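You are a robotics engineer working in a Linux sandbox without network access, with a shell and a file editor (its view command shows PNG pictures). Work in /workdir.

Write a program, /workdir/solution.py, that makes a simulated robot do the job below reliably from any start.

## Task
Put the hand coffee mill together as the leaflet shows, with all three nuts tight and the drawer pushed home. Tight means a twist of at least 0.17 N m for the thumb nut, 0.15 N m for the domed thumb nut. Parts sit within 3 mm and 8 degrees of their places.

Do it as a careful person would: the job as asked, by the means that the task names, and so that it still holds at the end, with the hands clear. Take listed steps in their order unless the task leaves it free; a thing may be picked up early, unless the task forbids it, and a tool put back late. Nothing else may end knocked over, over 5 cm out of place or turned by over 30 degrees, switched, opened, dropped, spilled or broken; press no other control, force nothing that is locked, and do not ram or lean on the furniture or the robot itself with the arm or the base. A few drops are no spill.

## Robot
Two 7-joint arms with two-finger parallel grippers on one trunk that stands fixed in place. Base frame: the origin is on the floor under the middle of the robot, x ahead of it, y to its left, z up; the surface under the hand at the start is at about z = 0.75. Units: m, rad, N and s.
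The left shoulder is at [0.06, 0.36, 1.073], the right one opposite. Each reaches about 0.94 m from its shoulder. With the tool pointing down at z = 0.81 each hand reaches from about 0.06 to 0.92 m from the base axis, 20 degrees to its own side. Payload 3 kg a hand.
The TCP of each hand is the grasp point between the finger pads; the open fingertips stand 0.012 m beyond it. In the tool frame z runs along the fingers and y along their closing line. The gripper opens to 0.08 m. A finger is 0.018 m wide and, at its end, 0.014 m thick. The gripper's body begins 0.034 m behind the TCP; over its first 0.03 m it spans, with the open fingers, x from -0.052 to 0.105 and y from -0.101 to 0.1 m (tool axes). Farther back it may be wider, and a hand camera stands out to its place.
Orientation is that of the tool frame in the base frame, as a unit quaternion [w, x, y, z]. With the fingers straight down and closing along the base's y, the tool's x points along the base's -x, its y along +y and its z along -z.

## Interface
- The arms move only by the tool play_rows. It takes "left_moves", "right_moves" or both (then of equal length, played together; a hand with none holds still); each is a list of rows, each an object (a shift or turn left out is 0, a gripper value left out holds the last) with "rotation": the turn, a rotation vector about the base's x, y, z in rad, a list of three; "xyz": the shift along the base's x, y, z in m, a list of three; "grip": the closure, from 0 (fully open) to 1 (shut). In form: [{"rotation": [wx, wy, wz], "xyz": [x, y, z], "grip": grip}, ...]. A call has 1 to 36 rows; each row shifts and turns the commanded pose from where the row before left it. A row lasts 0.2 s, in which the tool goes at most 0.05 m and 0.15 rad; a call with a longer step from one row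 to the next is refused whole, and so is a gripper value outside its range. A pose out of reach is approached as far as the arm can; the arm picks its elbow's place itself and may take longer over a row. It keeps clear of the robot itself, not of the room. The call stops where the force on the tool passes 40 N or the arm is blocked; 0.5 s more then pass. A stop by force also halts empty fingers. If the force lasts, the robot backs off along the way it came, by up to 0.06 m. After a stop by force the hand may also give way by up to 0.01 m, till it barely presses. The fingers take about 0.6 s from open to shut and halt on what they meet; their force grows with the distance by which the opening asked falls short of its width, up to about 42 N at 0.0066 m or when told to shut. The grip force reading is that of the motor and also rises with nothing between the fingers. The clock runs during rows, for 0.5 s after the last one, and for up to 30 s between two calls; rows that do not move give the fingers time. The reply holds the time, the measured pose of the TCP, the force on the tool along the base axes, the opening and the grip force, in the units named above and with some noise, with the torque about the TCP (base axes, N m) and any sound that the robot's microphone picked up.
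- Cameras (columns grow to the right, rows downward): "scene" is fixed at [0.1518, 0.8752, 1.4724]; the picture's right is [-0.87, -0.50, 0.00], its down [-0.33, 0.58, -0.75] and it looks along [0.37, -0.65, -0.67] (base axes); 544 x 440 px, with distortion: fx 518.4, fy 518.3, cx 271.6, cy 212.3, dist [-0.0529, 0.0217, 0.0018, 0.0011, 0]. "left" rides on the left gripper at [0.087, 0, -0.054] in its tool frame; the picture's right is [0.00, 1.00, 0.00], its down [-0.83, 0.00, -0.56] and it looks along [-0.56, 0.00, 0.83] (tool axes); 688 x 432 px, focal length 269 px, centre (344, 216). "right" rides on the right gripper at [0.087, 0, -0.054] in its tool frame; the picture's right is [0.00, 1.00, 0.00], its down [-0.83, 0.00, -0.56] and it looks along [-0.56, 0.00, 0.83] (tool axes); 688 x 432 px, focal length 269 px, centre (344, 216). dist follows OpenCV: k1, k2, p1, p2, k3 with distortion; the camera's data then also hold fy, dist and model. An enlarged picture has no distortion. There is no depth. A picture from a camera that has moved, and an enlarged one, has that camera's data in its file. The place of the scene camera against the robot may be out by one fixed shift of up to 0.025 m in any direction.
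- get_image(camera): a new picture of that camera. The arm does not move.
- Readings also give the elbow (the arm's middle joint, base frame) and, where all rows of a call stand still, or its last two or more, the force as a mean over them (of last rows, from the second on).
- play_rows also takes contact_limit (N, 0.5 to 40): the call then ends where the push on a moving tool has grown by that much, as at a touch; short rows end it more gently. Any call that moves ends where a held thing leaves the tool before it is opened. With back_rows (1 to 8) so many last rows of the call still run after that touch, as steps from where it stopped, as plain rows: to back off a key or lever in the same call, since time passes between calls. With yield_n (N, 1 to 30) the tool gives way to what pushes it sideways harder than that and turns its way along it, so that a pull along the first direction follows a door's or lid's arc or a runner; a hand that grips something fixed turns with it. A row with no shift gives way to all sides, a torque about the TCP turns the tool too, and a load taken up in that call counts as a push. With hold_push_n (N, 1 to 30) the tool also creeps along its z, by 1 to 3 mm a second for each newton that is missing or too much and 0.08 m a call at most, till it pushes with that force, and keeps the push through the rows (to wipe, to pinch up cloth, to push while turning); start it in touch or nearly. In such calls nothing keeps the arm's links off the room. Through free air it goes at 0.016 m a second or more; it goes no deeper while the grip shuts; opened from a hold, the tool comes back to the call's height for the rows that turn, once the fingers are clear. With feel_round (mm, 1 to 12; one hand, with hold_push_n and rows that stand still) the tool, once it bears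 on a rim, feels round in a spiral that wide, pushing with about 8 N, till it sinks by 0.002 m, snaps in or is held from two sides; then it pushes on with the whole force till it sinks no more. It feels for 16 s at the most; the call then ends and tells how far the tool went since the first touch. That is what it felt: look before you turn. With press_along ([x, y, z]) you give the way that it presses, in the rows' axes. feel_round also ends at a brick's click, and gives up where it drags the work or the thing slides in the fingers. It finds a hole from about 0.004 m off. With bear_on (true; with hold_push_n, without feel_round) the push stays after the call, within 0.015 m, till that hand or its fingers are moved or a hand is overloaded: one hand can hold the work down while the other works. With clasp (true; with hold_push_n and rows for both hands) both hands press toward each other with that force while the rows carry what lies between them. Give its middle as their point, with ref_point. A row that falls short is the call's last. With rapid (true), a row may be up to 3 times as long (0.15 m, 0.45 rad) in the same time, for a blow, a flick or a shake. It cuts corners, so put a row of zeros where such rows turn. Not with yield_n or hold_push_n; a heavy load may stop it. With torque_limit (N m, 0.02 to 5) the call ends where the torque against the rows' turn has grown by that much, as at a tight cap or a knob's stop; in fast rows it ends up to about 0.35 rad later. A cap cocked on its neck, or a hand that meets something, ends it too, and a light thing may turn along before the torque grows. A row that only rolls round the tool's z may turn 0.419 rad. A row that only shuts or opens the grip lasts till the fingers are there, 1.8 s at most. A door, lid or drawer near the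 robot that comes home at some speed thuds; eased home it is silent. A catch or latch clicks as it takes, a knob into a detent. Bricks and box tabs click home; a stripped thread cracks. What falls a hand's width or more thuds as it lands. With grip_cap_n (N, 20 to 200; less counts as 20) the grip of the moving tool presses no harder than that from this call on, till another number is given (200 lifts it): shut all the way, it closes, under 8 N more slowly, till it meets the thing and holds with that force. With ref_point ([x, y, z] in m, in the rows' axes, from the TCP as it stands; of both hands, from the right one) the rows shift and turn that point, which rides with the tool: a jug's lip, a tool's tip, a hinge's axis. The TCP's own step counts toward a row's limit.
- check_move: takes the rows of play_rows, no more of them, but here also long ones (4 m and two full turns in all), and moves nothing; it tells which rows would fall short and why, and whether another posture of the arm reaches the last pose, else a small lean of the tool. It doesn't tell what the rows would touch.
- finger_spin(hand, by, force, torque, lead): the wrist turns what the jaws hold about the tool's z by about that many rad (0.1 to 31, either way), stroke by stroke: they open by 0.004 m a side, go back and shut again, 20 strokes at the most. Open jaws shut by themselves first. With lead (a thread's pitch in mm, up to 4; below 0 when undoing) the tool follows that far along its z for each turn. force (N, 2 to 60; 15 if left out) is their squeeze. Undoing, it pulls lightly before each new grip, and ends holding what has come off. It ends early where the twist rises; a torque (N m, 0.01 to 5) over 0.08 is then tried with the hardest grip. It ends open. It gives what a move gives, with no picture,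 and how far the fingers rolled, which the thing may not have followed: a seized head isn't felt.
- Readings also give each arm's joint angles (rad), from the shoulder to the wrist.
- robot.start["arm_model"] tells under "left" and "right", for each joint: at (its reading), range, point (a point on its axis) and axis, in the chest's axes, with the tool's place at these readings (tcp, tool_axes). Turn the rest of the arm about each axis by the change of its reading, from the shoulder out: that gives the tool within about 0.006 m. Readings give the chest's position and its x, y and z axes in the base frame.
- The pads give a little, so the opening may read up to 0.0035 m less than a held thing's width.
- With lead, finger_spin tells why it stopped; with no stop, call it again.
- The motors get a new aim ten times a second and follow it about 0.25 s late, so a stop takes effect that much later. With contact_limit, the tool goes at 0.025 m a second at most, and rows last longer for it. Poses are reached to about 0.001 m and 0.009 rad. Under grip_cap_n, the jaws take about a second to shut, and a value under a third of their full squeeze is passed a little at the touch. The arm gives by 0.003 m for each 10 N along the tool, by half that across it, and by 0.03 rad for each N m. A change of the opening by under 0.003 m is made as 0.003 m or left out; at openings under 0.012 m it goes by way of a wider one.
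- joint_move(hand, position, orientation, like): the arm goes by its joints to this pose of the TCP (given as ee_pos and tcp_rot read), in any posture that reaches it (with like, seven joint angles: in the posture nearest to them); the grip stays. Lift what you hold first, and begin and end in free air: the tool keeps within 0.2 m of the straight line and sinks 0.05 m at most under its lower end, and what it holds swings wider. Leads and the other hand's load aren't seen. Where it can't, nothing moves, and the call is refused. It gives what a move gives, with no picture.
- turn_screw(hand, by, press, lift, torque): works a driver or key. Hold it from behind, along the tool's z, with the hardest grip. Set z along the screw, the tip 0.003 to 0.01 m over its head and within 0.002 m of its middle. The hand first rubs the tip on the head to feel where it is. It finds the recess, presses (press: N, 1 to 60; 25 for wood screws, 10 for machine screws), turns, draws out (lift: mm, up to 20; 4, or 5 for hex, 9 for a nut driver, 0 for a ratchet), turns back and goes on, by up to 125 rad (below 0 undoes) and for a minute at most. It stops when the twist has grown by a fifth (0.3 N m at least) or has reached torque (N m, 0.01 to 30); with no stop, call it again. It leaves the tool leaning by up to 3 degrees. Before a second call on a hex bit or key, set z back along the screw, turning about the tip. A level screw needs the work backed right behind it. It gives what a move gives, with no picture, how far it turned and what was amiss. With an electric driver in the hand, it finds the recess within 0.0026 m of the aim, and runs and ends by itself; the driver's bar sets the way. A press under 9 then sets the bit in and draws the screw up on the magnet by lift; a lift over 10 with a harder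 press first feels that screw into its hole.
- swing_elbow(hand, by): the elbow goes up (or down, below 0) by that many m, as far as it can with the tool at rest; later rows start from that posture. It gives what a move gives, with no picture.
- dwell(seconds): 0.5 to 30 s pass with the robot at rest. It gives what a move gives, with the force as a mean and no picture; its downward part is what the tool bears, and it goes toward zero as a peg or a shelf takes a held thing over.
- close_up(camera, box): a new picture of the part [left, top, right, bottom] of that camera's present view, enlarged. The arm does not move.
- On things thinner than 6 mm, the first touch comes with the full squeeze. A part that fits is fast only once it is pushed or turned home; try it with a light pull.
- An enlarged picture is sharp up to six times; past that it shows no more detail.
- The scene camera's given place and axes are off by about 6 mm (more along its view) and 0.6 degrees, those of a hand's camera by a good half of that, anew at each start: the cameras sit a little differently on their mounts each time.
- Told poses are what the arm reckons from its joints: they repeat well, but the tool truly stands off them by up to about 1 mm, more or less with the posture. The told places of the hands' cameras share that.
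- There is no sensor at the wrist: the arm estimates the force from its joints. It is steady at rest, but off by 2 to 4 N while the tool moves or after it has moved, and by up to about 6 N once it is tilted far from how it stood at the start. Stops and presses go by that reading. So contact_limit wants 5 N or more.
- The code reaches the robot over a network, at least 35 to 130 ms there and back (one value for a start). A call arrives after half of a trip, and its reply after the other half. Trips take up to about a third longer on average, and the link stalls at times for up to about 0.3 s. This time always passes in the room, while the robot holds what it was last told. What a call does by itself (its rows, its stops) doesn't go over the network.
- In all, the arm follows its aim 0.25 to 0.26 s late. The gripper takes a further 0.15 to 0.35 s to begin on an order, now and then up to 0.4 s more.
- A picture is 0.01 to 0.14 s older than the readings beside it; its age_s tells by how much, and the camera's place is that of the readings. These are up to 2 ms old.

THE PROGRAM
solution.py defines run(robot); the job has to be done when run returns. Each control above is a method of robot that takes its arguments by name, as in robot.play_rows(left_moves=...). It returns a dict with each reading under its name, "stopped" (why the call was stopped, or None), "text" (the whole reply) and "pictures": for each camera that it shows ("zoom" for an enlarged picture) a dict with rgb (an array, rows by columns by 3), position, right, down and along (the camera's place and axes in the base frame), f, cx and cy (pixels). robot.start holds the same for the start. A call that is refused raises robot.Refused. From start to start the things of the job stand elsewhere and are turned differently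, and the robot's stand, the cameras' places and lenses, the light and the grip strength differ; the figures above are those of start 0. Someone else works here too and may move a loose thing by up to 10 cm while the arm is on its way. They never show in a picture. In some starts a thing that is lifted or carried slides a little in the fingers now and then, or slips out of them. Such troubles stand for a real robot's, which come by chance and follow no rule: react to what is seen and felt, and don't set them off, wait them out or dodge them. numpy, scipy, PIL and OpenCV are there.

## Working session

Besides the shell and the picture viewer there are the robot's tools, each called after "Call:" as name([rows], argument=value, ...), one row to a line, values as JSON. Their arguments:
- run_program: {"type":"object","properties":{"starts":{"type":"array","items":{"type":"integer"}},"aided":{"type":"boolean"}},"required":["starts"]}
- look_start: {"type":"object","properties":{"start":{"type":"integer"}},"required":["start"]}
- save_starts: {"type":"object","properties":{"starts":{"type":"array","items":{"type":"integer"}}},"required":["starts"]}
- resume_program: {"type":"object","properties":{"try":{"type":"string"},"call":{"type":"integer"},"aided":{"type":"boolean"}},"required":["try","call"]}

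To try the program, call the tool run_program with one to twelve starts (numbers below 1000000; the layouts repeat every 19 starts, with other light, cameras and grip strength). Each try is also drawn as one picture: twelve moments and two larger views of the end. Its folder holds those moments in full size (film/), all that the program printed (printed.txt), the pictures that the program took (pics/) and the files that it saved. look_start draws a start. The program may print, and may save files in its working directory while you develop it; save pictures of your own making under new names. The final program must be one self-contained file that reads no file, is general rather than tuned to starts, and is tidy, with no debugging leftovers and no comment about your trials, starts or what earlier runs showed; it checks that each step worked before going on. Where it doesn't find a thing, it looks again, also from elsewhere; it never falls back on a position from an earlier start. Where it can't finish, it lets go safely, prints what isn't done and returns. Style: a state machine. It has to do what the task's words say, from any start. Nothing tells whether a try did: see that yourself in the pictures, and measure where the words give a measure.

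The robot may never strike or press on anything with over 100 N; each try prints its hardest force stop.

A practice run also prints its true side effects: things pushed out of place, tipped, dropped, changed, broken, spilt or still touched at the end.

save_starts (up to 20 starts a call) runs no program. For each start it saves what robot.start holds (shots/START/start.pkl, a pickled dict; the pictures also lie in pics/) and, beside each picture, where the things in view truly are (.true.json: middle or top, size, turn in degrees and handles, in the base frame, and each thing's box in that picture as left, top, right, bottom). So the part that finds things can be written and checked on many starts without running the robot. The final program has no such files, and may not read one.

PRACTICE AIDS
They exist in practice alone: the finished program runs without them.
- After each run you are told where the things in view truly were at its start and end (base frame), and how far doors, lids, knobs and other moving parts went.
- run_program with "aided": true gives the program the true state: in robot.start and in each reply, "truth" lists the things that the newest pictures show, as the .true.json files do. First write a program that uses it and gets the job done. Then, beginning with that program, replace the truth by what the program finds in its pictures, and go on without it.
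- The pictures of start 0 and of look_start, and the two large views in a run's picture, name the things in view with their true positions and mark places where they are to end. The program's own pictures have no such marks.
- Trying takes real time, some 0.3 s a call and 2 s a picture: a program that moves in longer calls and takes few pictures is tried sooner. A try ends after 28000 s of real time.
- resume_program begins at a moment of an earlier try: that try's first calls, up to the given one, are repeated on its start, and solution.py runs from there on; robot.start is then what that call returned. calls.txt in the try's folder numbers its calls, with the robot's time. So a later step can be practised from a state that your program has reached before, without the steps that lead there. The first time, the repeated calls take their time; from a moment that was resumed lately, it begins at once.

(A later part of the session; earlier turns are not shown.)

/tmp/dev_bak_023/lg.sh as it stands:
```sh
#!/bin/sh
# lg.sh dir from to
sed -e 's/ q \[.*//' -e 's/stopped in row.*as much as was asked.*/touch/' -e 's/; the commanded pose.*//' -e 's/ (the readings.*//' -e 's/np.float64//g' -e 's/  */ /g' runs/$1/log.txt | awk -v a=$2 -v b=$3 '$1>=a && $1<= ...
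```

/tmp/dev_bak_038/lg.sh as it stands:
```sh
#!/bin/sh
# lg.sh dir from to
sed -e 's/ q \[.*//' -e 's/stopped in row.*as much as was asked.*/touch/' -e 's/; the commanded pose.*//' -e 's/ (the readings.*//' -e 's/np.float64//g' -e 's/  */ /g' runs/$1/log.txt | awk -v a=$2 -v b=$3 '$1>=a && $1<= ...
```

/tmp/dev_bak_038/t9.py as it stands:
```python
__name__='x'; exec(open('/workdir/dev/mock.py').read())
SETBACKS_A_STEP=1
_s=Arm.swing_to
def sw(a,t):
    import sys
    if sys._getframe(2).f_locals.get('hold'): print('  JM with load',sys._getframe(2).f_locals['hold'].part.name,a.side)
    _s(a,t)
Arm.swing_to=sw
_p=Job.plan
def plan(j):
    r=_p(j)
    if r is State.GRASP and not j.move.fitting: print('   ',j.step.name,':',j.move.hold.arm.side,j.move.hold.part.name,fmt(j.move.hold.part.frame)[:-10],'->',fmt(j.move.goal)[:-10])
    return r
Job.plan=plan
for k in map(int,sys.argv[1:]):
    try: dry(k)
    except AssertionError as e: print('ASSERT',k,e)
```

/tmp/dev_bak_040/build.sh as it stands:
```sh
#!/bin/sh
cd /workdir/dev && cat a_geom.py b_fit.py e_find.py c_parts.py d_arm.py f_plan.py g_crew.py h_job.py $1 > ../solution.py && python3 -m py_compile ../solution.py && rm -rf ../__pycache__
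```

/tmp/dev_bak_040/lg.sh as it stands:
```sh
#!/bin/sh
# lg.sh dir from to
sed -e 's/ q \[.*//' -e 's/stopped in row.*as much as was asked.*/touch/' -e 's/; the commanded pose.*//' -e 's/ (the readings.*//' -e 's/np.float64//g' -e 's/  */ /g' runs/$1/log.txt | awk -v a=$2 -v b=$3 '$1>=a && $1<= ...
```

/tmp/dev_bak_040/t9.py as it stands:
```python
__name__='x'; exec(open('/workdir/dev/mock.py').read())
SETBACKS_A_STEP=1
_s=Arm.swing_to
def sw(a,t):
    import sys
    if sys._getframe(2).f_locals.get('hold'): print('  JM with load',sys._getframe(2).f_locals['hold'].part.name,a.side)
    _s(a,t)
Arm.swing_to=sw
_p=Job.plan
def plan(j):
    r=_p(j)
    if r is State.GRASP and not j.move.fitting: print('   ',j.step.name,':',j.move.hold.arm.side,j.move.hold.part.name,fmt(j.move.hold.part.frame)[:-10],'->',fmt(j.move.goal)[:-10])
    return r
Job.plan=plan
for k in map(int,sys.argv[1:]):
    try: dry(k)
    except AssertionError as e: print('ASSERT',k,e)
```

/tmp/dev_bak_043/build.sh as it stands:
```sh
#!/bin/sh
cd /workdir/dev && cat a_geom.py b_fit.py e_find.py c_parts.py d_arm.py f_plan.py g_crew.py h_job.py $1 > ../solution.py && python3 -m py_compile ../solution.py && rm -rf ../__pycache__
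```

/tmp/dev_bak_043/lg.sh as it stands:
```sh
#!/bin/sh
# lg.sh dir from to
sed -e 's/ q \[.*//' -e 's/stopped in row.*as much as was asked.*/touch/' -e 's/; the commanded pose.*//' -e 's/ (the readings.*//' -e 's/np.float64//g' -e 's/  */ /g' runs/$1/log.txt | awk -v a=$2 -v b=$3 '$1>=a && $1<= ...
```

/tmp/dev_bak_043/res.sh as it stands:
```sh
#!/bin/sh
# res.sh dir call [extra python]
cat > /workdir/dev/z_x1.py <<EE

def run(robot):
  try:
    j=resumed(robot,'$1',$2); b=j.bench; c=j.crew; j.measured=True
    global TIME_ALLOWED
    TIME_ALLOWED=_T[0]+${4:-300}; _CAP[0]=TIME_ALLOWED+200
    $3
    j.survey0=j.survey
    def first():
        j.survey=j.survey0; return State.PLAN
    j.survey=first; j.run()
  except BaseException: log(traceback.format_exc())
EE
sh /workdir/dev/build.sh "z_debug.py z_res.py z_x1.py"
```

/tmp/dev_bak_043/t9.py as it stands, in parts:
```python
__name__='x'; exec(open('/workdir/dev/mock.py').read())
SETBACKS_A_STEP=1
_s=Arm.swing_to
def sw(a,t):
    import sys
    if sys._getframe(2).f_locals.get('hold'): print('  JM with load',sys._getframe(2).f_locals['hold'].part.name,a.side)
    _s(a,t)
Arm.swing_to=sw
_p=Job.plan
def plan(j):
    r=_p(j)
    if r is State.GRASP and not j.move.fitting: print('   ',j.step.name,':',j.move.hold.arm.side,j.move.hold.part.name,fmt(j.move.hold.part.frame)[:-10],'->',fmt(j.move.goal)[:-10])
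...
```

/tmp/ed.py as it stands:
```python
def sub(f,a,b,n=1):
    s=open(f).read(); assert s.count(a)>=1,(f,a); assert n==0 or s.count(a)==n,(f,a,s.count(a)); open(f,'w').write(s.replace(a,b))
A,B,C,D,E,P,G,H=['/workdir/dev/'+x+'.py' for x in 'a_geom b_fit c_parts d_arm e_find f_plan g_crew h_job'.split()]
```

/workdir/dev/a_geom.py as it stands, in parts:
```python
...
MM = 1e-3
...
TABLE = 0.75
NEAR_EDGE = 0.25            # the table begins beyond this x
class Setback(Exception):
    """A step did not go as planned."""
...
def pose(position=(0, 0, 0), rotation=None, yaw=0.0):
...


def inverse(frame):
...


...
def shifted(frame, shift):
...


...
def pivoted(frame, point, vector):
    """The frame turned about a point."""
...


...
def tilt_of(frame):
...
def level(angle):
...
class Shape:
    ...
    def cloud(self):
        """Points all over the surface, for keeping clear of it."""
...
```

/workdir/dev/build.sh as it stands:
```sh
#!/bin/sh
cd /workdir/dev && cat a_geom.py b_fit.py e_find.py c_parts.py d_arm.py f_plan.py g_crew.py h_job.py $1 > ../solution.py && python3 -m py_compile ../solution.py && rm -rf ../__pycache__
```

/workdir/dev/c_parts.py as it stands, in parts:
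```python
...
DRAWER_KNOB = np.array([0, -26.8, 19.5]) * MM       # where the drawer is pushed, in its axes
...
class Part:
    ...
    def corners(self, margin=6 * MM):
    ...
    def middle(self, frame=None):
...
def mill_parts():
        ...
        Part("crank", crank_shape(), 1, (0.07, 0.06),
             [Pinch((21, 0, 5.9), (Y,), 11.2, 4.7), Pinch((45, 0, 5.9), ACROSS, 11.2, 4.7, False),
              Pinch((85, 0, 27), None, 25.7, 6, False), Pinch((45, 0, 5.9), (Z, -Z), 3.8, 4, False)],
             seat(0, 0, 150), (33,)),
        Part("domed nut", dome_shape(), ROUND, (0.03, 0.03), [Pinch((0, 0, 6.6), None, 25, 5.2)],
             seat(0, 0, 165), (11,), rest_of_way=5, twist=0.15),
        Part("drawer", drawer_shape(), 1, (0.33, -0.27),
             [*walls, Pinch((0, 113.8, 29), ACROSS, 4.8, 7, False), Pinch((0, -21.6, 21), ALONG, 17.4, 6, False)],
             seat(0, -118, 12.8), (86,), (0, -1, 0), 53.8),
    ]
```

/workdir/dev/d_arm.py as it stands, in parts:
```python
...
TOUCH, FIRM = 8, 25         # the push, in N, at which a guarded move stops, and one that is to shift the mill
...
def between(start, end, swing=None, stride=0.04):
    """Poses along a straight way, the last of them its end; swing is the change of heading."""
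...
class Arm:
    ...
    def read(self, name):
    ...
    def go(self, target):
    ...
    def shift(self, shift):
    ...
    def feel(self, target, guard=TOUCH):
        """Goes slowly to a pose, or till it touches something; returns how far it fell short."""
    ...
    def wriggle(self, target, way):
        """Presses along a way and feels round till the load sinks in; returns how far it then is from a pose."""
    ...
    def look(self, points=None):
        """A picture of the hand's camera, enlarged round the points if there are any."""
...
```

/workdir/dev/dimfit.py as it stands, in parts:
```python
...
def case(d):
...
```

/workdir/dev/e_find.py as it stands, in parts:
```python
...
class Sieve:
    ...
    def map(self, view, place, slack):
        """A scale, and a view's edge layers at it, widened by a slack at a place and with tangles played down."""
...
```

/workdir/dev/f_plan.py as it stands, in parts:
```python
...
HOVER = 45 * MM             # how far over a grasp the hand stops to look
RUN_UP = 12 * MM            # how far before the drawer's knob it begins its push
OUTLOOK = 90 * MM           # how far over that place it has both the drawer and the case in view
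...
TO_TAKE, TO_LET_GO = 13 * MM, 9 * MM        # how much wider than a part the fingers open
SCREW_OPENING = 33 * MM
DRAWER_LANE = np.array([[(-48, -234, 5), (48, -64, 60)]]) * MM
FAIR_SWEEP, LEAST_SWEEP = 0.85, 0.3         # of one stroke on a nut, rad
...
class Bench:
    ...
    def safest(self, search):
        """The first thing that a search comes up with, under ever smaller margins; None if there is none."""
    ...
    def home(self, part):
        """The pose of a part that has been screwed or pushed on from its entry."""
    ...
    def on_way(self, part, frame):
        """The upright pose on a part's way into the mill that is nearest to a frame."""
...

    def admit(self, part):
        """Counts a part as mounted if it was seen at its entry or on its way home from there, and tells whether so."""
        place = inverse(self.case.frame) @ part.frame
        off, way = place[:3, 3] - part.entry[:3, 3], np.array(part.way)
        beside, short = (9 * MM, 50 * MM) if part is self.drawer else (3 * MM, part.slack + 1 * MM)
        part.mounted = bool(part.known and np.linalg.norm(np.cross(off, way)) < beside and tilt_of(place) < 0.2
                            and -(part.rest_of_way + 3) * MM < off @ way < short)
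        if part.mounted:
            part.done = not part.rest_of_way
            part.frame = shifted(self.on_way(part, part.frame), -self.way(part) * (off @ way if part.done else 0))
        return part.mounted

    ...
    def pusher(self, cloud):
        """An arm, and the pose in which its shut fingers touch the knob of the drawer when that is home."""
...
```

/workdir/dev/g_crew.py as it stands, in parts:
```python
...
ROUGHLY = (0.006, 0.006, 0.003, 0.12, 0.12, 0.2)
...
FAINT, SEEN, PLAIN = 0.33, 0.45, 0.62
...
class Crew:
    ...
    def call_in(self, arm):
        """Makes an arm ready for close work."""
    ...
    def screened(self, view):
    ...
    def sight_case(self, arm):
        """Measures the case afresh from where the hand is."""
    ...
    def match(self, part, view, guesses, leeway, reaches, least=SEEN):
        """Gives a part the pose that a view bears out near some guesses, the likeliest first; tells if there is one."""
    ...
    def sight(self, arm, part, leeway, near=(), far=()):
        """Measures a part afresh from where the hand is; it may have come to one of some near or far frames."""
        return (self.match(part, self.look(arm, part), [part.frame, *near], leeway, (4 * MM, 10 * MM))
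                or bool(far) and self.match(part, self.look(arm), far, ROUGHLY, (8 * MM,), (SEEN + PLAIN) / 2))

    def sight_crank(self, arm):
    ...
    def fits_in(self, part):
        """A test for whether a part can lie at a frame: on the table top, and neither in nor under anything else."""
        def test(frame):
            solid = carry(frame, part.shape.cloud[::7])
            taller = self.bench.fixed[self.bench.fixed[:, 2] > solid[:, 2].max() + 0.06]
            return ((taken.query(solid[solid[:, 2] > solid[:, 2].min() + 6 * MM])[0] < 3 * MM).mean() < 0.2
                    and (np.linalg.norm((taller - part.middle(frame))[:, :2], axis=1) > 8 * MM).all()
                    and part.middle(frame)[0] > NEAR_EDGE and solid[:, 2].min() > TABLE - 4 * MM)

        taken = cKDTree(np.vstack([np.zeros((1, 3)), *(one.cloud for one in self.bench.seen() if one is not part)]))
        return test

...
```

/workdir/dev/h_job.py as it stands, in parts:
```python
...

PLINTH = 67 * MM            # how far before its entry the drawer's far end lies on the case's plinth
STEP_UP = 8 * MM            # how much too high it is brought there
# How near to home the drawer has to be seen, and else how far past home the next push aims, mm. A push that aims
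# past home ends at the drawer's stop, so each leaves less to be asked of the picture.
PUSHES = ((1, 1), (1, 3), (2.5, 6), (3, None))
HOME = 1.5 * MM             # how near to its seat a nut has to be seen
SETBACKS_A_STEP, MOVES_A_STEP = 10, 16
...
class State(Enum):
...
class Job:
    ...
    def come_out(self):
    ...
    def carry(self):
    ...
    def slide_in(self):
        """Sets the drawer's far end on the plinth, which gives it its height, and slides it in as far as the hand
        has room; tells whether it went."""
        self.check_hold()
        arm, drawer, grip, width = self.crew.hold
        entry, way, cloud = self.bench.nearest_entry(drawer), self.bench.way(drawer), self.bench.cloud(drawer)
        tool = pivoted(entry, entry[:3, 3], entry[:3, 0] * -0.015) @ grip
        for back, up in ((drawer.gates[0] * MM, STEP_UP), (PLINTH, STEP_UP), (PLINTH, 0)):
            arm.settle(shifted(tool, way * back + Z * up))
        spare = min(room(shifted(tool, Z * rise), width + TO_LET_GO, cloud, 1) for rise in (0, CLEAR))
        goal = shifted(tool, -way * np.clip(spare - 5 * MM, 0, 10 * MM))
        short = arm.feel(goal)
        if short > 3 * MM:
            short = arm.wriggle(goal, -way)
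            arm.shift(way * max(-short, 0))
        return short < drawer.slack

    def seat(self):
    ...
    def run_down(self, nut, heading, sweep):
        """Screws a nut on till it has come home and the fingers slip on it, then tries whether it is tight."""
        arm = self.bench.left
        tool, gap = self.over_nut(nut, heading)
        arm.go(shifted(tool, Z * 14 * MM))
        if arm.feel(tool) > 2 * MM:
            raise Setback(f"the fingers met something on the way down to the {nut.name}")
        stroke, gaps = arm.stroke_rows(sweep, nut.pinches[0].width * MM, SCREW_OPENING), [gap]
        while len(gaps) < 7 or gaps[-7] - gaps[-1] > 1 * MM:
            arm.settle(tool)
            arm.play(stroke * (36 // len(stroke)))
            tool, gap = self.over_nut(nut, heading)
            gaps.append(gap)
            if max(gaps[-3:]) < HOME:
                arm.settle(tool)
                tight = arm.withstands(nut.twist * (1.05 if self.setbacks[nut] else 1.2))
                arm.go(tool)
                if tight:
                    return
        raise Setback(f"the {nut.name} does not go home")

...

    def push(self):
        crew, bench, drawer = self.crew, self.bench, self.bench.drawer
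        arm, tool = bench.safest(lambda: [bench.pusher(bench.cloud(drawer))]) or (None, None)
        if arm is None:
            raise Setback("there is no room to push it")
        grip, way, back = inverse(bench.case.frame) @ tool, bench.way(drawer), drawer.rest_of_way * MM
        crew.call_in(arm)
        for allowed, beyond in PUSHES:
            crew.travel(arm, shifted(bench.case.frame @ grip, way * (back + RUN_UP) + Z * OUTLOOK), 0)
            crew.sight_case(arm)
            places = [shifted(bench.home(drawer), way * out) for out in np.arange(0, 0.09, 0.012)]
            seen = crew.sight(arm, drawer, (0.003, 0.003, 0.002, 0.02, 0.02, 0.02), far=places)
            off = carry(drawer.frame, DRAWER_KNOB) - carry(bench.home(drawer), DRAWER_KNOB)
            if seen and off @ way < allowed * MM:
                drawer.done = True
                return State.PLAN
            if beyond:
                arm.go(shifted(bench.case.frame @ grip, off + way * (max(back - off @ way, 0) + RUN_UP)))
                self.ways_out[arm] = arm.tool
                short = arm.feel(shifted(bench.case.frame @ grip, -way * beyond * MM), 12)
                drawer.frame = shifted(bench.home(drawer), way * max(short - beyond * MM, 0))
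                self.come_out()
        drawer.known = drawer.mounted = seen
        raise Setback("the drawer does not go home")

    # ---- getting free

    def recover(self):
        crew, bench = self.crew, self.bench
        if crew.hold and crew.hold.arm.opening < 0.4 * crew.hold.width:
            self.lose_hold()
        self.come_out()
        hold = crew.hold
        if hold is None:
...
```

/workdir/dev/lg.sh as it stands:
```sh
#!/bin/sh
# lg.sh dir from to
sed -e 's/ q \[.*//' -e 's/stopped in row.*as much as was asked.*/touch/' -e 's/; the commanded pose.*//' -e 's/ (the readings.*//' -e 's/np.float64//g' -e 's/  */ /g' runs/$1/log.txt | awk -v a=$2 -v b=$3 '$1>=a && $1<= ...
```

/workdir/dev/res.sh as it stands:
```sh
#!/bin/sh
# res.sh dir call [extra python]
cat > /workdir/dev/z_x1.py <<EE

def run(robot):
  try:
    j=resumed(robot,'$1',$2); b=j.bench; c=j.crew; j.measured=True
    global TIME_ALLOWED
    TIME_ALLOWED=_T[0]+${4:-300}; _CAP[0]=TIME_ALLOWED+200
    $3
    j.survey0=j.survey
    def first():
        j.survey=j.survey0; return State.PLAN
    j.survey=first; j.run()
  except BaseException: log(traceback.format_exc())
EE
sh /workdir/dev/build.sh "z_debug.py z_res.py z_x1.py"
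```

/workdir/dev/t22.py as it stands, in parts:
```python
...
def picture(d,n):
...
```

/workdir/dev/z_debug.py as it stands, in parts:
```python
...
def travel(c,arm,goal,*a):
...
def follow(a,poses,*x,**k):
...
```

```bash
cd /workdir; sed -n 80,100p dev/a_geom.py; cat > /tmp/e1.py <<'EOF'
exec(open('/tmp/ed.py').read())
sub(G,"and part.middle(frame)[0] > NEAR_EDGE and solid[:, 2].min() > TABLE - 4 * MM)",
      "and part.middle(frame)[0] > NEAR_EDGE and solid[:, 2].min() > floor)")
sub(G,"""        taken = cKDTree(np.vstack([np.zeros((1, 3)), *(one.cloud""","""        floor = TABLE - (4 if self.bench.left.calibrated else 20) * MM
        taken = cKDTree(np.vstack([np.zeros((1, 3)), *(one.cloud""")
sub(G,"""        return (self.match(part, self.look(arm, part), [part.frame, *near], leeway, (4 * MM, 10 * MM))
                or bool(far) and self.match(part, self.look(arm), far, ROUGHLY, (8 * MM,), (SEEN + PLAIN) / 2))
""","""        if self.match(part, self.look(arm, part), [part.frame, *near], leeway, (4 * MM, 10 * MM)):
            return True
        return (bool(far) and self.match(part, self.look(arm), far, ROUGHLY, (8 * MM,), (SEEN + PLAIN) / 2)
                and self.match(part, arm.look(part.corners()), [part.frame], leeway, (4 * MM,)))
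""")
sub(C,"seat(0, -118, 12.8), (86,), (0, -1, 0), 53.8)","seat(0, -110, 12.8), (94,), (0, -1, 0), 45.8)")
sub(P,"RUN_UP = 12 * MM ","RUN_UP = 20 * MM ")
sub(P,"(9 * MM, 50 * MM) if part is self.drawer","(15 * MM, 66 * MM) if part is self.drawer")
sub(P,"< beside and tilt_of(place) < 0.2","< beside and tilt_of(place) < 0.25")
sub(P,"""    def admit(self, part):""","""    def hanging(self, frame):
        \"\"\"The drawer's pose once it has tipped from a frame over the plinth's edge, as it does if too little is in.\"\"\"
        return pivoted(frame, carry(self.case.frame, np.array([0, -73.5, 12]) * MM), self.case.frame[:3, 0] * 0.15)

    def admit(self, part):""")
sub(H,"PLINTH = 67 * MM ","PLINTH = 75 * MM ")
sub(H,"""# How near to home the drawer has to be seen, and else how far past home the next push aims, mm. A push that aims
# past home ends at the drawer's stop, so each leaves less to be asked of the picture.
PUSHES = ((1, 1), (1, 3), (2.5, 6), (3, None))
""","""# How far past home each push on the drawer aims, and how near to home it has then to be seen, mm. A push that aims
# past home ends at the drawer's stop, so each leaves less to be asked of the picture.
PUSHES = ((1, 1), (3, 2.5), (6, 3))
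""")
sub(H,"""        short = arm.feel(goal)
        if short > 3 * MM:
            short = arm.wriggle(goal, -way)
            arm.shift(way * max(-short, 0))
        return short < drawer.slack
""","""        short = arm.feel(goal)
        for _ in range(3):
            if short > 3 * MM:
                goal = shifted(arm.tool, -way * arm.wriggle(goal, -way)) if False else goal
        return short < drawer.slack
""")
sub(H,"""                goal = shifted(arm.tool, -way * arm.wriggle(goal, -way)) if False else goal
""","""                short = arm.wriggle(goal, -way)
                goal = shifted(arm.tool, -way * short)
                short = arm.feel(goal)
""")
sub(H,"while len(gaps) < 7 or gaps[-7] - gaps[-1] > 1 * MM:","while len(gaps) < 9 or gaps[-9] - gaps[-1] > 1 * MM:")
sub(H,"(1.05 if self.setbacks[nut] else 1.2))","(1.05 if max(gaps[-5:]) < HOME else 1.2))")
s=open(H).read()
a=s.index("    def push(self):"); b=s.index("    # ---- getting free")
s=s[:a]+'''    def face_drawer(self, arm, grip):
        """Looks at the drawer from before it; returns whether it was seen, and the way from its knob's home to its
        knob. The grip is the pose of the fingers at that home, in the case's axes."""
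        crew, bench, drawer = self.crew, self.bench, self.bench.drawer
        way = bench.way(drawer)
        crew.travel(arm, shifted(bench.case.frame @ grip, way * (drawer.rest_of_way * MM + RUN_UP) + Z * OUTLOOK), 0)
        crew.sight_case(arm)
        places = [shifted(bench.home(drawer), way * out) for out in np.arange(0, 0.11, 0.012)]
        far = [*places[:5], *map(bench.hanging, places[4:])]
        seen = crew.sight(arm, drawer, (0.003, 0.003, 0.002, 0.02, 0.02, 0.02), [bench.hanging(drawer.frame)], far)
        return seen, carry(drawer.frame, DRAWER_KNOB) - carry(bench.home(drawer), DRAWER_KNOB)

    def lift_drawer(self, arm, touch):
        """Takes the hanging drawer by its knob, which the fingers would touch at a pose, and slides it in level."""
        bench, drawer = self.bench, self.bench.drawer
        way = bench.way(drawer)
        self.ways_out[arm] = shifted(touch, way * RUN_UP + Z * HOVER)
        arm.follow(between(arm.tool, shifted(touch, way * RUN_UP), stride=0.02), KNOB_OPENING)
        arm.feel(shifted(touch, -way * 16 * MM))
        arm.grip(0)
        grip, entry = inverse(drawer.frame) @ arm.tool, bench.case.frame @ drawer.entry
        arm.feel(pose(bench.on_way(drawer, drawer.frame)[:3, 3], entry[:3, :3]) @ grip, FIRM)
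        arm.feel(shifted(entry, -way * 12 * MM) @ grip)
        drawer.frame = arm.tool @ inverse(grip)
        arm.grip(KNOB_OPENING)
        self.come_out()

    def push(self):
        bench, drawer = self.bench, self.bench.drawer
        arm, tool = bench.safest(lambda: [bench.pusher(bench.cloud(drawer))]) or (None, None)
        if arm is None:
            raise Setback("there is no room to push it")
        self.crew.call_in(arm)
        grip = inverse(bench.case.frame) @ tool
        seen, off = self.face_drawer(arm, grip)
        for beyond, allowed in PUSHES:
            if seen and off[2] < -5 * MM:
                self.lift_drawer(arm, shifted(bench.case.frame @ grip, off))
                seen, off = self.face_drawer(arm, grip)
            tool, way = bench.case.frame @ grip, bench.way(drawer)
            arm.go(shifted(tool, off + way * (max(drawer.rest_of_way * MM - off @ way, 0) + RUN_UP)))
            self.ways_out[arm] = arm.tool
            out = arm.feel(shifted(tool, -way * beyond * MM), 12) - beyond * MM
            drawer.frame = shifted(bench.home(drawer), way * max(out, 0))
            self.come_out()
            seen, off = self.face_drawer(arm, grip)
            if seen and out < 6 * MM and off @ way < allowed * MM:
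                drawer.done = True
                return State.PLAN
        drawer.known = drawer.mounted = seen
        raise Setback("the drawer does not go home")

'''+s[b:]
open(H,'w').write(s)
sub(H,"        return short < drawer.slack\n","        return short < 12 * MM\n")
sub(P,"SCREW_OPENING = 33 * MM\n","SCREW_OPENING, KNOB_OPENING = 33 * MM, 30 * MM\n")
EOF
python3 /tmp/e1.py; grep -n "def slide_in" -A22 dev/h_job.py
```

```text
def wrap(angle, period=2 * math.pi):
    return (angle + period / 2) % period - period / 2


def level(angle):
    return np.array([math.cos(angle), math.sin(angle), 0])


def unit(vector):
    return vector / np.maximum(np.linalg.norm(vector, axis=-1, keepdims=True), 1e-12)


# --------------------------------------------------------------------------- shapes

SIDES = np.array([turn(Z * 2.4 * k) @ turn(Y * math.acos(1 - (k + 0.5) / 100)) @ Z for k in range(200)])   # all round


class Shape:
    """A rigid thing made of turned and box-shaped solids, with the edges that a camera sees of it.

    Measures are given in mm and kept in m.
231:    def slide_in(self):
232-        """Sets the drawer's far end on the plinth, which gives it its height, and slides it in as far as the hand
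233-        has room; tells whether it went."""
234-        self.check_hold()
235-        arm, drawer, grip, width = self.crew.hold
236-        entry, way, cloud = self.bench.nearest_entry(drawer), self.bench.way(drawer), self.bench.cloud(drawer)
237-        tool = pivoted(entry, entry[:3, 3], entry[:3, 0] * -0.015) @ grip
238-        for back, up in ((drawer.gates[0] * MM, STEP_UP), (PLINTH, STEP_UP), (PLINTH, 0)):
239-            arm.settle(shifted(tool, way * back + Z * up))
240-        spare = min(room(shifted(tool, Z * rise), width + TO_LET_GO, cloud, 1) for rise in (0, CLEAR))
241-        goal = shifted(tool, -way * np.clip(spare - 5 * MM, 0, 10 * MM))
242-        short = arm.feel(goal)
243-        for _ in range(3):
244-            if short > 3 * MM:
245-                short = arm.wriggle(goal, -way)
246-                goal = shifted(arm.tool, -way * short)
247-                short = arm.feel(goal)
248-        return short < 12 * MM
249-
250-    def seat(self):
251-        crew, bench = self.crew, self.bench
252-        arm, part = crew.hold.arm, crew.hold.part
253-        way, stops = bench.way(part), np.array([*part.gates, -1]) * MM
```

```bash
cd /workdir; cat > /tmp/e2.py <<'EOF'
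exec(open('/tmp/ed.py').read())
sub(G,"self.match(part, arm.look(part.corners()), [part.frame], leeway, (4 * MM,)))","self.match(part, self.screened(arm.look(part.corners())), [part.frame], leeway, (4 * MM,)))")
EOF
python3 /tmp/e2.py; cat dev/mock.py | head -80; ls runs/043_start112/st7*; sh dev/res.sh 043_start112 771 pass 200
```

```text
exec(open('/workdir/dev/off.py').read())
import traceback
class Mock:
    class Refused(Exception): pass
    def __init__(s,k):
        s.start=pickle.load(open(f'/workdir/shots/{k}/start.pkl','rb')); s.r={k:v for k,v in s.start.items() if k!='pictures'}; s.t=0; s.n=0; s.block=0; s.pics=0; s.jm=0; s.se=0
        s.A={n:Arm(s,n) for n in('left','right')}; s.q={n:a.joints for n,a in s.A.items()}; s.o={n:.08 for n in s.A}; s.watch=None
    def reply(s,**k):
        s.n+=1
        for n,a in s.A.items():
            T=a.links(s.q[n])[0]; x,y,z,w=Rotation.from_matrix(T[:3,:3]).as_quat()
            s.r.update({n+'_ee_pos':T[:3,3],n+'_tcp_rot':[w,x,y,z],n+'_joint angles':s.q[n],n+'_opening':s.o[n]})
        return dict(s.r,stopped=None,**k)
    def play_rows(s,left_moves=None,right_moves=None,contact_limit=None,**kw):
        n='left' if left_moves else 'right'; rows=left_moves or right_moves; a=s.A[n]; T=a.links(s.q[n])[0]; assert 0<len(rows)<=36
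        for r in rows:
            d,w=np.array(r.get('xyz',[0,0,0.])),np.array(r.get('rotation',[0,0,0.]))
            if np.linalg.norm(d)>.05 or np.linalg.norm(w)>(.419 if np.linalg.norm(np.cross(w,T[:3,2]))<.02 else .15): raise s.Refused('row too long %s %s'%(d,w))
            T=nudged(T,np.r_[d,w]); s.t+=.2
            for _ in range(4): s.q[n]=np.clip(a._approach(T,s.q[n])[0],*a.limits.T)
            if 'grip' in r:
                o=.08*(1-r['grip']); s.t+=.6
                if o>s.block: s.block=0
                s.o[n]=max(o,s.block)
            if s.watch: s.watch(n,a.links(s.q[n])[0],s.q[n])
        s.t+=.6; return s.reply()
    def joint_move(s,hand,position,orientation,like):
        s.jm+=1; s.t+=2; q0=s.q[hand]; s.q[hand]=np.array(like)
        for u in np.linspace(0,1,12):
            q=q0+(s.q[hand]-q0)*u
            if s.watch: s.watch(hand,s.A[hand].links(q)[0],q)
        return s.reply()
    def swing_elbow(s,hand,by):
        a=s.A[hand]; T=a.links(s.q[hand])[0]; s.se+=1; s.t+=1.2
        for _ in range(60):
            q=s.q[hand]; t,pv,ax=a.links(q); J=np.vstack([np.cross(ax,t[:3,3]-pv).T,.3*ax.T]); n=np.linalg.svd(J)[2][-1]
            c=[a._approach(T,a._approach(T,q+d*n)[0])[0] for d in(-.06,0,.06)]; c=[x for x in c if a.slack(x)>0] or [q]; s.q[hand]=min(c,key=a.droop)
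        return s.reply()
def dry(k,verbose=False):
    B=bench(k); m=Mock(k); j=Job(m); b=j.bench; c=j.crew; near={}
    b.fixed=B.fixed
    for p,q in zip(b.parts,B.parts):
        p.frame,p.known=q.frame,q.known
        if not p.known: p.frame,p.known=pose((.36,.1+.06*b.parts.index(p),TABLE)),True
    def look(arm,points=None): m.pics+=1; return 1
    Arm.look=look; c.screened=lambda v:v
    def cal(arm,views,*a): arm.calibrated=True; assert len(views)>1; near['views '+arm.side]=len(views)
    c.calibrate=cal; c.orient_case=lambda v:0
    def survey(): c.tour((0*X,-.07*X,.07*Y)); cal(b.left,c.circle_case(b.left))
    c.survey=survey
    c.sight=lambda arm,*a,**k:bool(c.look(arm)); c.sight_case=c.sight_crank=lambda arm:c.look(arm); c.sight_square=lambda arm:bool(c.look(arm))
    g=j.grasp
    def grasp():
        og=Arm.grip
        def gr(a,o):
            if o==0: m.block=j.move.hold.width
            og(a,o)
        Arm.grip=gr
        try: return g()
        finally: Arm.grip=og
    j.grasp=grasp
    def rd(nut,h,sw):
        a=b.left; t=j.over_nut(nut,h)[0]; a.go(t); q=a.joints; a.play(a.stroke_rows(sw,.025,SCREW_OPENING)); assert np.abs(a.joints-q).max()<.05,'stroke hits a limit'; nut.frame=shifted(nut.frame,-Z*nut.rest_of_way*MM); m.t+=nut.rest_of_way*6.28/sw*4.7
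    j.run_down=rd
    def watch(n,T,q):
        a=m.A[n]; o='right' if n=='left' else 'left'; O=m.A[o]; oc=O.cloud(O.links(m.q[o])[0],m.q[o],m.o[o])
        own=j.move.hold.part if j.move else None
        for tag,cl in(('things',b.cloud(own,j.step)),('arm',oc)):
            d=min(room(T,m.o[n],cl,1) if tag=='things' else gap_to_boxes(carry(inverse(T),cl),HULL),a.forearm_room(q,cl))
            if d<(.001 if tag=='things' else .015): key=(tag,j.step.name,S[0],n); (verbose and print('NEAR',key,round(d*1000),fmt(T),round(a.forearm_room(q,cl)*1000))); near[key]=min(near.get(key,99),round(d*1000))
    m.watch=watch; S=['']
    for st in State:
        if st is not State.END:
            def w(f=getattr(j,st.name.lower()),nm=st.name):
                S[0]=nm
                if verbose: print('%5.0f'%m.t,nm,j.step.name,m.q['left'].round(1))
                try: return f()
                except Setback as e:
                    print('   in',nm,[x.name for x in traceback.extract_tb(e.__traceback__)][1:],fmt(b.left.tool),m.q['left'].round(1)); raise
            setattr(j,st.name.lower(),w)
runs/043_start112/st728.pk
runs/043_start112/st771.pk
runs/043_start112/st792.pk
```

```bash
cd /workdir; (OMP_NUM_THREADS=1 python3 dev/t9.py 0 1 2 3 4 5 6 7 8 9 10 11 12 13 14 15 16 17 18 > /tmp/t9a.txt 2>&1 &) ; sleep 1; echo started
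```

```text
started
```

Call:
resume_program(try="043_start112", call=771)

```text
start 112: the program ran to its end; ended at 1472 s after 30 calls; force stops 0; side effects: none; picture: runs/044_start112/film.png
truly, at the start (base frame, m): mill case middle [0.66, 0.402, 0.802], turned -85.0 degrees; burr spindle middle [0.681, 0.264, 0.808], turned -80.0 degrees; ring burr middle [0.409, 0.385, 0.765], turned -57.0 degrees; hopper middle [0.689, 0.669, 0.777], turned 157.0 degrees; thrust collar middle [0.542, 0.475, 0.754], turned 123.0 degrees; crank middle [0.723, 0.067, 0.769], turned -159.0 degrees; grounds drawer middle [0.554, 0.137, 0.771], turned -19.0 degrees; thumb nut middle [0.47, 0.31, 0.759], turned -105.0 degrees; thumb nut middle [0.318, 0.248, 0.759], turned -133.0 degrees; domed thumb nut middle [0.734, 0.141, 0.76], turned -67.0 degrees; vanilla syrup middle [0.578, -0.065, 0.816], turned -84.0 degrees; cherry syrup middle [0.668, -0.145, 0.816], turned -98.0 degrees; mint syrup middle [0.508, -0.14, 0.816], turned -87.0 degrees
truly, at the end (base frame, m): mill case middle [0.634, 0.385, 0.802], turned -57.0 degrees; burr spindle middle [0.634, 0.385, 0.862], turned 116.0 degrees; ring burr middle [0.634, 0.385, 0.832], turned 123.0 degrees; hopper middle [0.635, 0.385, 0.864], turned 168.0 degrees; thrust collar middle [0.634, 0.385, 0.895], turned 64.0 degrees; crank middle [0.658, 0.348, 0.918], turned -57.0 degrees; grounds drawer middle [0.617, 0.374, 0.783], turned -57.0 degrees; thumb nut middle [0.553, 0.403, 0.85], turned -178.0 degrees; thumb nut middle [0.714, 0.368, 0.85], turned -131.0 degrees; domed thumb nut middle [0.635, 0.385, 0.919], turned -11.0 degrees; dip pump middle [0.683, -0.505, 0.832], turned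 -90.0 degrees
The mill is put together.
```

```bash
cd /workdir; sh dev/lg.sh 044_start112 0 2000 170; cat /tmp/t9a.txt | cut -c1-220
```

```text
1432.1 c771 PLAN drawer
1432.1 c771 PUSH drawer
1433.7 c773 fit d000 sight_case case met 0.84 d [ 1.7 3.9 -0.7] [ 0. -0. 0.2] [633.1 385.2 750.3] y-57.5 t0.0
1433.7 c774 fit d001 match drawer met 0.25 d [ 1.1 -1.2 -1. ] [ 0.3 -0.1 -1. ] rel [1.6 -117.9 11.8] y1.1 t0.3
1433.7 c774 fit d002 match drawer met 0.76 d [-1.7 -4.6 -0.8] [ 0.2 -0.1 -0.1] rel [3.0 -121.8 5.3] y2.0 t8.8
1438.0 c776 feel short 0.6 F [-0.2, -3.3, 0.8] side [-0.3 -0.6 -1.5]
1439.2 c777 grip 16.8 20.4
1440.4 c778 feel short 0.9 F [0.2, -2.6, 0.2] side [-0.9 0.4 -1.1]
1441.9 c779 feel short -0.6 F [-0.5, -2.9, -0.7] side [ 0.8 -0.1 0.7]
1443.1 c780 grip 29.7 0.1
1445.9 c783 fit d003 sight_case case met 0.88 d [0.3 0.6 0.1] [ 0. -0. 0.1] [633.4 385.8 750.4] y-57.4 t0.0
1445.9 c784 fit d004 match drawer met 0.60 d [-0.8 -0.7 -1.4] [ 0.4 -0.4 0.4] rel [0.7 -98.5 12.1] y0.1 t0.6
1451.1 c786 feel short 1.4 F [-3.4, -3.5, 0.1] side [-1.3 -0.5 -1.8]
1454.2 c789 fit d005 sight_case case met 0.85 d [ 0.2 -0.1 -0.2] [-0. 0. 0.1] [633.6 385.7 750.2] y-57.3 t0.0
1454.2 c790 fit d006 match drawer met 0.67 d [-0.9 -1.5 -0.3] [-0.8 1.3 0.1] rel [0.7 -66.2 12.5] y0.1 t1.6
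1459.5 c792 feel short 3.0 F [-8.1, -7.7, -1.1] side [-2.7 -1.4 -1.9]
1462.5 c795 fit d007 sight_case case met 0.82 d [-0.1 -0.2 -0.5] [-0. 0. 0.] [633.5 385.6 749.7] y-57.3 t0.0
1462.5 c796 fit d008 match drawer met 0.65 d [-0.8 -1.4 -0. ] [-0.8 1.4 0.1] rel [0.7 -65.6 12.8] y0.1 t1.6
1462.5 c796 PLAN drawer
1462.5 c796 LEAVE drawer
1469.8 c798 call joint_move 3.8s None 
    case : left case [622.0 269.0 750.0] yaw -2.0 -> [592.0 269.0 750.0] yaw -2.0
    spindle : left domed nut [756.0 195.0 750.0] yaw 28.0 -> [460.0 540.0 750.0] yaw 28.0
    carry domed nut detour top 132
    ring burr : left ring burr [444.0 287.0 750.0] yaw -62.0 -> [640.0 60.0 750.0] yaw -62.0
    carry ring burr detour top 54
    carry drawer straight top 21
The mill is put together.
== 0: 823 s, 200 calls, 135 pics, 0 jm, 8 se, cpu 58 {'views left': 4, ('things', 'domed nut', 'TIGHTEN', 'left'): 0, 'views right': 4}
    case : left case [762.0 296.0 750.0] yaw -173.0 -> [732.0 296.0 750.0] yaw -158.0
    carry drawer detour top 124
The mill is put together.
== 1: 762 s, 163 calls, 111 pics, 0 jm, 2 se, cpu 37 {'views left': 4, ('things', 'ring burr', 'SEAT', 'left'): 1, ('things', 'domed nut', 'TIGHTEN', 'left'): 0}
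    drawer : right drawer [812.4 -92.6 750.0] yaw -55.0 -> [463.4 -45.6 750.0] yaw -55.0
    carry drawer straight top 54
    carry drawer detour top 101
The mill is put together.
== 2: 848 s, 176 calls, 115 pics, 2 jm, 5 se, cpu 28 {'views left': 4, ('things', 'ring burr', 'SEAT', 'left'): 1, ('things', 'domed nut', 'TIGHTEN', 'left'): 0, 'views right': 4}
    case : left case [664.0 262.0 750.0] yaw -85.0 -> [634.0 232.0 750.0] yaw -55.0
    carry drawer straight top 21
The mill is put together.
== 3: 827 s, 179 calls, 130 pics, 1 jm, 7 se, cpu 64 {'views left': 4, ('things', 'ring burr', 'SEAT', 'left'): 1, ('things', 'domed nut', 'TIGHTEN', 'left'): 0, 'views right': 4}
    case : left case [695.0 293.0 750.0] yaw 57.0 -> [665.0 263.0 750.0] yaw -18.0
    carry drawer straight top 21
The mill is put together.
== 4: 794 s, 176 calls, 127 pics, 1 jm, 6 se, cpu 48 {'views left': 4, ('things', 'ring burr', 'SEAT', 'left'): 1, ('things', 'domed nut', 'TIGHTEN', 'left'): 0, 'views right': 4}
    case : left case [617.0 328.0 750.0] yaw 152.0 -> [587.0 328.0 750.0] yaw -178.0
    crank : left crank [614.4 -48.4 750.0] yaw 22.0 -> [339.4 -56.4 750.0] yaw 22.0
    drawer : left drawer [607.7 150.3 750.0] yaw 131.0 -> [613.7 109.3 750.0] yaw 131.0
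    carry drawer straight top 17
    carry drawer straight top 196
The mill is put together.
== 5: 812 s, 187 calls, 122 pics, 2 jm, 2 se, cpu 43 {'views left': 4, ('things', 'ring burr', 'SEAT', 'left'): 1, ('things', 'domed nut', 'TIGHTEN', 'left'): 0}
    case : left case [637.0 263.0 750.0] yaw 174.0 -> [637.0 263.0 750.0] yaw -171.0
    drawer : left drawer [318.5 141.7 750.0] yaw -57.0 -> [404.3 122.5 750.0] yaw 33.0
    carry drawer straight top 14
    carry drawer detour top 180
The mill is put together.
== 6: 800 s, 184 calls, 118 pics, 1 jm, 9 se, cpu 45 {'views left': 4, ('things', 'ring burr', 'SEAT', 'left'): 1, ('things', 'domed nut', 'TIGHTEN', 'left'): 0}
    case : left domed nut [662.0 425.0 750.0] yaw 1.0 -> [380.0 460.0 750.0] yaw 1.0
    case : left case [664.0 305.0 750.0] yaw -91.0 -> [634.0 305.0 750.0] yaw -16.0
    first thumb nut : right crank [559.5 148.4 750.0] yaw 14.0 -> [337.5 169.4 750.0] yaw 14.0
    carry drawer straight top 76
The mill is put together.
== 7: 861 s, 204 calls, 135 pics, 0 jm, 11 se, cpu 116 {'views left': 4, ('things', 'ring burr', 'SEAT', 'left'): 1, 'views right': 4, ('things', 'domed nut', 'TIGHTEN', 'left'): 0}
    case : left case [653.0 280.0 750.0] yaw -175.0 -> [623.0 280.0 750.0] yaw -160.0
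    spindle : left domed nut [528.0 368.0 750.0] yaw -127.0 -> [380.0 -60.0 750.0] yaw -127.0
    drawer : left drawer [537.3 6.7 750.0] yaw -49.0 -> [436.1 51.5 750.0] yaw -79.0
    carry drawer straight top 17
    carry drawer straight top 204
The mill is put together.
== 8: 843 s, 189 calls, 122 pics, 0 jm, 5 se, cpu 59 {'views left': 4, ('things', 'ring burr', 'SEAT', 'left'): 1, ('things', 'domed nut', 'TIGHTEN', 'left'): 0}
    case : left case [723.0 198.0 750.0] yaw 180.0 -> [693.0 228.0 750.0] yaw -150.0
    carry drawer detour top 101
The mill is put together.
== 9: 844 s, 164 calls, 111 pics, 0 jm, 2 se, cpu 60 {'views left': 4, ('things', 'ring burr', 'SEAT', 'left'): 1, ('things', 'domed nut', 'TIGHTEN', 'left'): 0}
    case : left case [477.0 320.0 750.0] yaw 66.0 -> [477.0 320.0 750.0] yaw 21.0
  JM with load drawer right
    carry drawer straight top 327
The mill is put together.
== 10: 806 s, 175 calls, 127 pics, 1 jm, 5 se, cpu 51 {'views left': 4, ('things', 'ring burr', 'SEAT', 'left'): 1, ('things', 'domed nut', 'TIGHTEN', 'left'): 0, 'views right': 4}
    drawer : left drawer [563.0 -54.5 750.0] yaw -28.0 -> [439.0 -99.5 750.0] yaw -28.0
    carry drawer straight top 17
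    carry drawer straight top 21
The mill is put together.
== 11: 827 s, 180 calls, 133 pics, 1 jm, 6 se, cpu 38 {'views left': 4, ('things', 'ring burr', 'SEAT', 'left'): 1, ('arm', 'domed nut', 'TIGHTEN', 'left'): 12, ('things', 'domed nut', 'TIGHTEN', 'left'): 0, 'views right
    case : left case [674.0 265.0 750.0] yaw -91.0 -> [674.0 295.0 750.0] yaw -16.0
    crank : left crank [605.6 148.6 750.0] yaw -174.0 -> [483.5 144.6 750.0] yaw -174.0
    carry drawer straight top 21
The mill is put together.
== 12: 807 s, 187 calls, 131 pics, 0 jm, 8 se, cpu 68 {'views left': 4, ('things', 'ring burr', 'SEAT', 'left'): 1, ('things', 'domed nut', 'TIGHTEN', 'left'): 0, 'views right': 4}
    case : left case [662.0 209.0 750.0] yaw -88.0 -> [662.0 209.0 750.0] yaw -58.0
    carry drawer straight top 21
The mill is put together.
== 13: 887 s, 179 calls, 130 pics, 0 jm, 10 se, cpu 54 {'views left': 4, ('things', 'ring burr', 'SEAT', 'left'): 1, 'views right': 4, ('things', 'domed nut', 'TIGHTEN', 'left'): 0}
    case : left case [663.0 360.0 750.0] yaw -90.0 -> [663.0 360.0 750.0] yaw -30.0
    carry drawer straight top 28
The mill is put together.
== 14: 792 s, 171 calls, 123 pics, 1 jm, 4 se, cpu 61 {'views left': 4, ('things', 'ring burr', 'SEAT', 'left'): 1, ('things', 'domed nut', 'TIGHTEN', 'left'): 0}
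    case : left case [500.0 75.0 750.0] yaw 10.0 -> [500.0 75.0 750.0] yaw -35.0
    drawer : left drawer [760.8 58.8 750.0] yaw -156.0 -> [655.5 224.7 750.0] yaw -96.0
    carry drawer straight top 17
    carry drawer detour top 141
The mill is put together.
== 15: 808 s, 191 calls, 134 pics, 2 jm, 5 se, cpu 52 {'views left': 4, ('things', 'ring burr', 'SEAT', 'left'): 1, ('things', 'domed nut', 'TIGHTEN', 'left'): 0, 'views right': 4}
    case : left case [653.0 303.0 750.0] yaw 76.0 -> [623.0 273.0 750.0] yaw 1.0
    crank : left crank [489.3 301.6 750.0] yaw 109.0 -> [434.3 398.6 750.0] yaw 109.0
    drawer : left drawer [493.5 112.9 750.0] yaw 115.0 -> [480.5 98.9 750.0] yaw 115.0
    carry drawer straight top 17
    carry drawer straight top 76
The mill is put together.
== 16: 859 s, 201 calls, 135 pics, 1 jm, 8 se, cpu 68 {'views left': 4, ('things', 'ring burr', 'SEAT', 'left'): 1, ('things', 'domed nut', 'TIGHTEN', 'left'): 0, 'views right': 4}
    case : left case [660.0 402.0 750.0] yaw -85.0 -> [600.0 372.0 750.0] yaw -55.0
    carry drawer straight top 21
The mill is put together.
== 17: 830 s, 175 calls, 130 pics, 1 jm, 3 se, cpu 46 {'views left': 4, ('things', 'ring burr', 'SEAT', 'left'): 1, ('things', 'domed nut', 'TIGHTEN', 'left'): 0, 'views right': 4}
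    case : left case [696.0 193.0 750.0] yaw 180.0 -> [696.0 193.0 750.0] yaw -165.0
    crank : right crank [798.8 -5.7 750.0] yaw -61.0 -> [438.8 158.3 750.0] yaw -61.0
    drawer : left drawer [581.8 -48.9 750.0] yaw -48.0 -> [506.8 -49.9 750.0] yaw -48.0
    carry drawer straight top 17
    carry drawer detour top 101
The mill is put together.
== 18: 856 s, 197 calls, 126 pics, 1 jm, 7 se, cpu 62 {'views left': 4, ('things', 'ring burr', 'SEAT', 'left'): 1, 'views right': 4, ('things', 'domed nut', 'TIGHTEN', 'left'): 0}
```

```bash
cd /workdir; ls -t /tmp/t9* | head; for f in $(ls -t /tmp/t9* | sed -n 2,3p); do echo $f; grep -E "drawer :|==" $f | cut -c1-60 | awk '/drawer :/{d=1} /==/{print $2, d?"staged":""; d=0}' | tr '\n' ' '; echo; done; sh dev/build.sh z_debug.py; wc solution.py
```

```text
/tmp/t9a.txt
/tmp/t9x.py
/tmp/t9b.txt
/tmp/t9x.py

/tmp/t9b.txt
9:  10:  11:  12:  13:  14:  15: staged 16:  17:  18: staged 
  2923  18450 151930 solution.py
```

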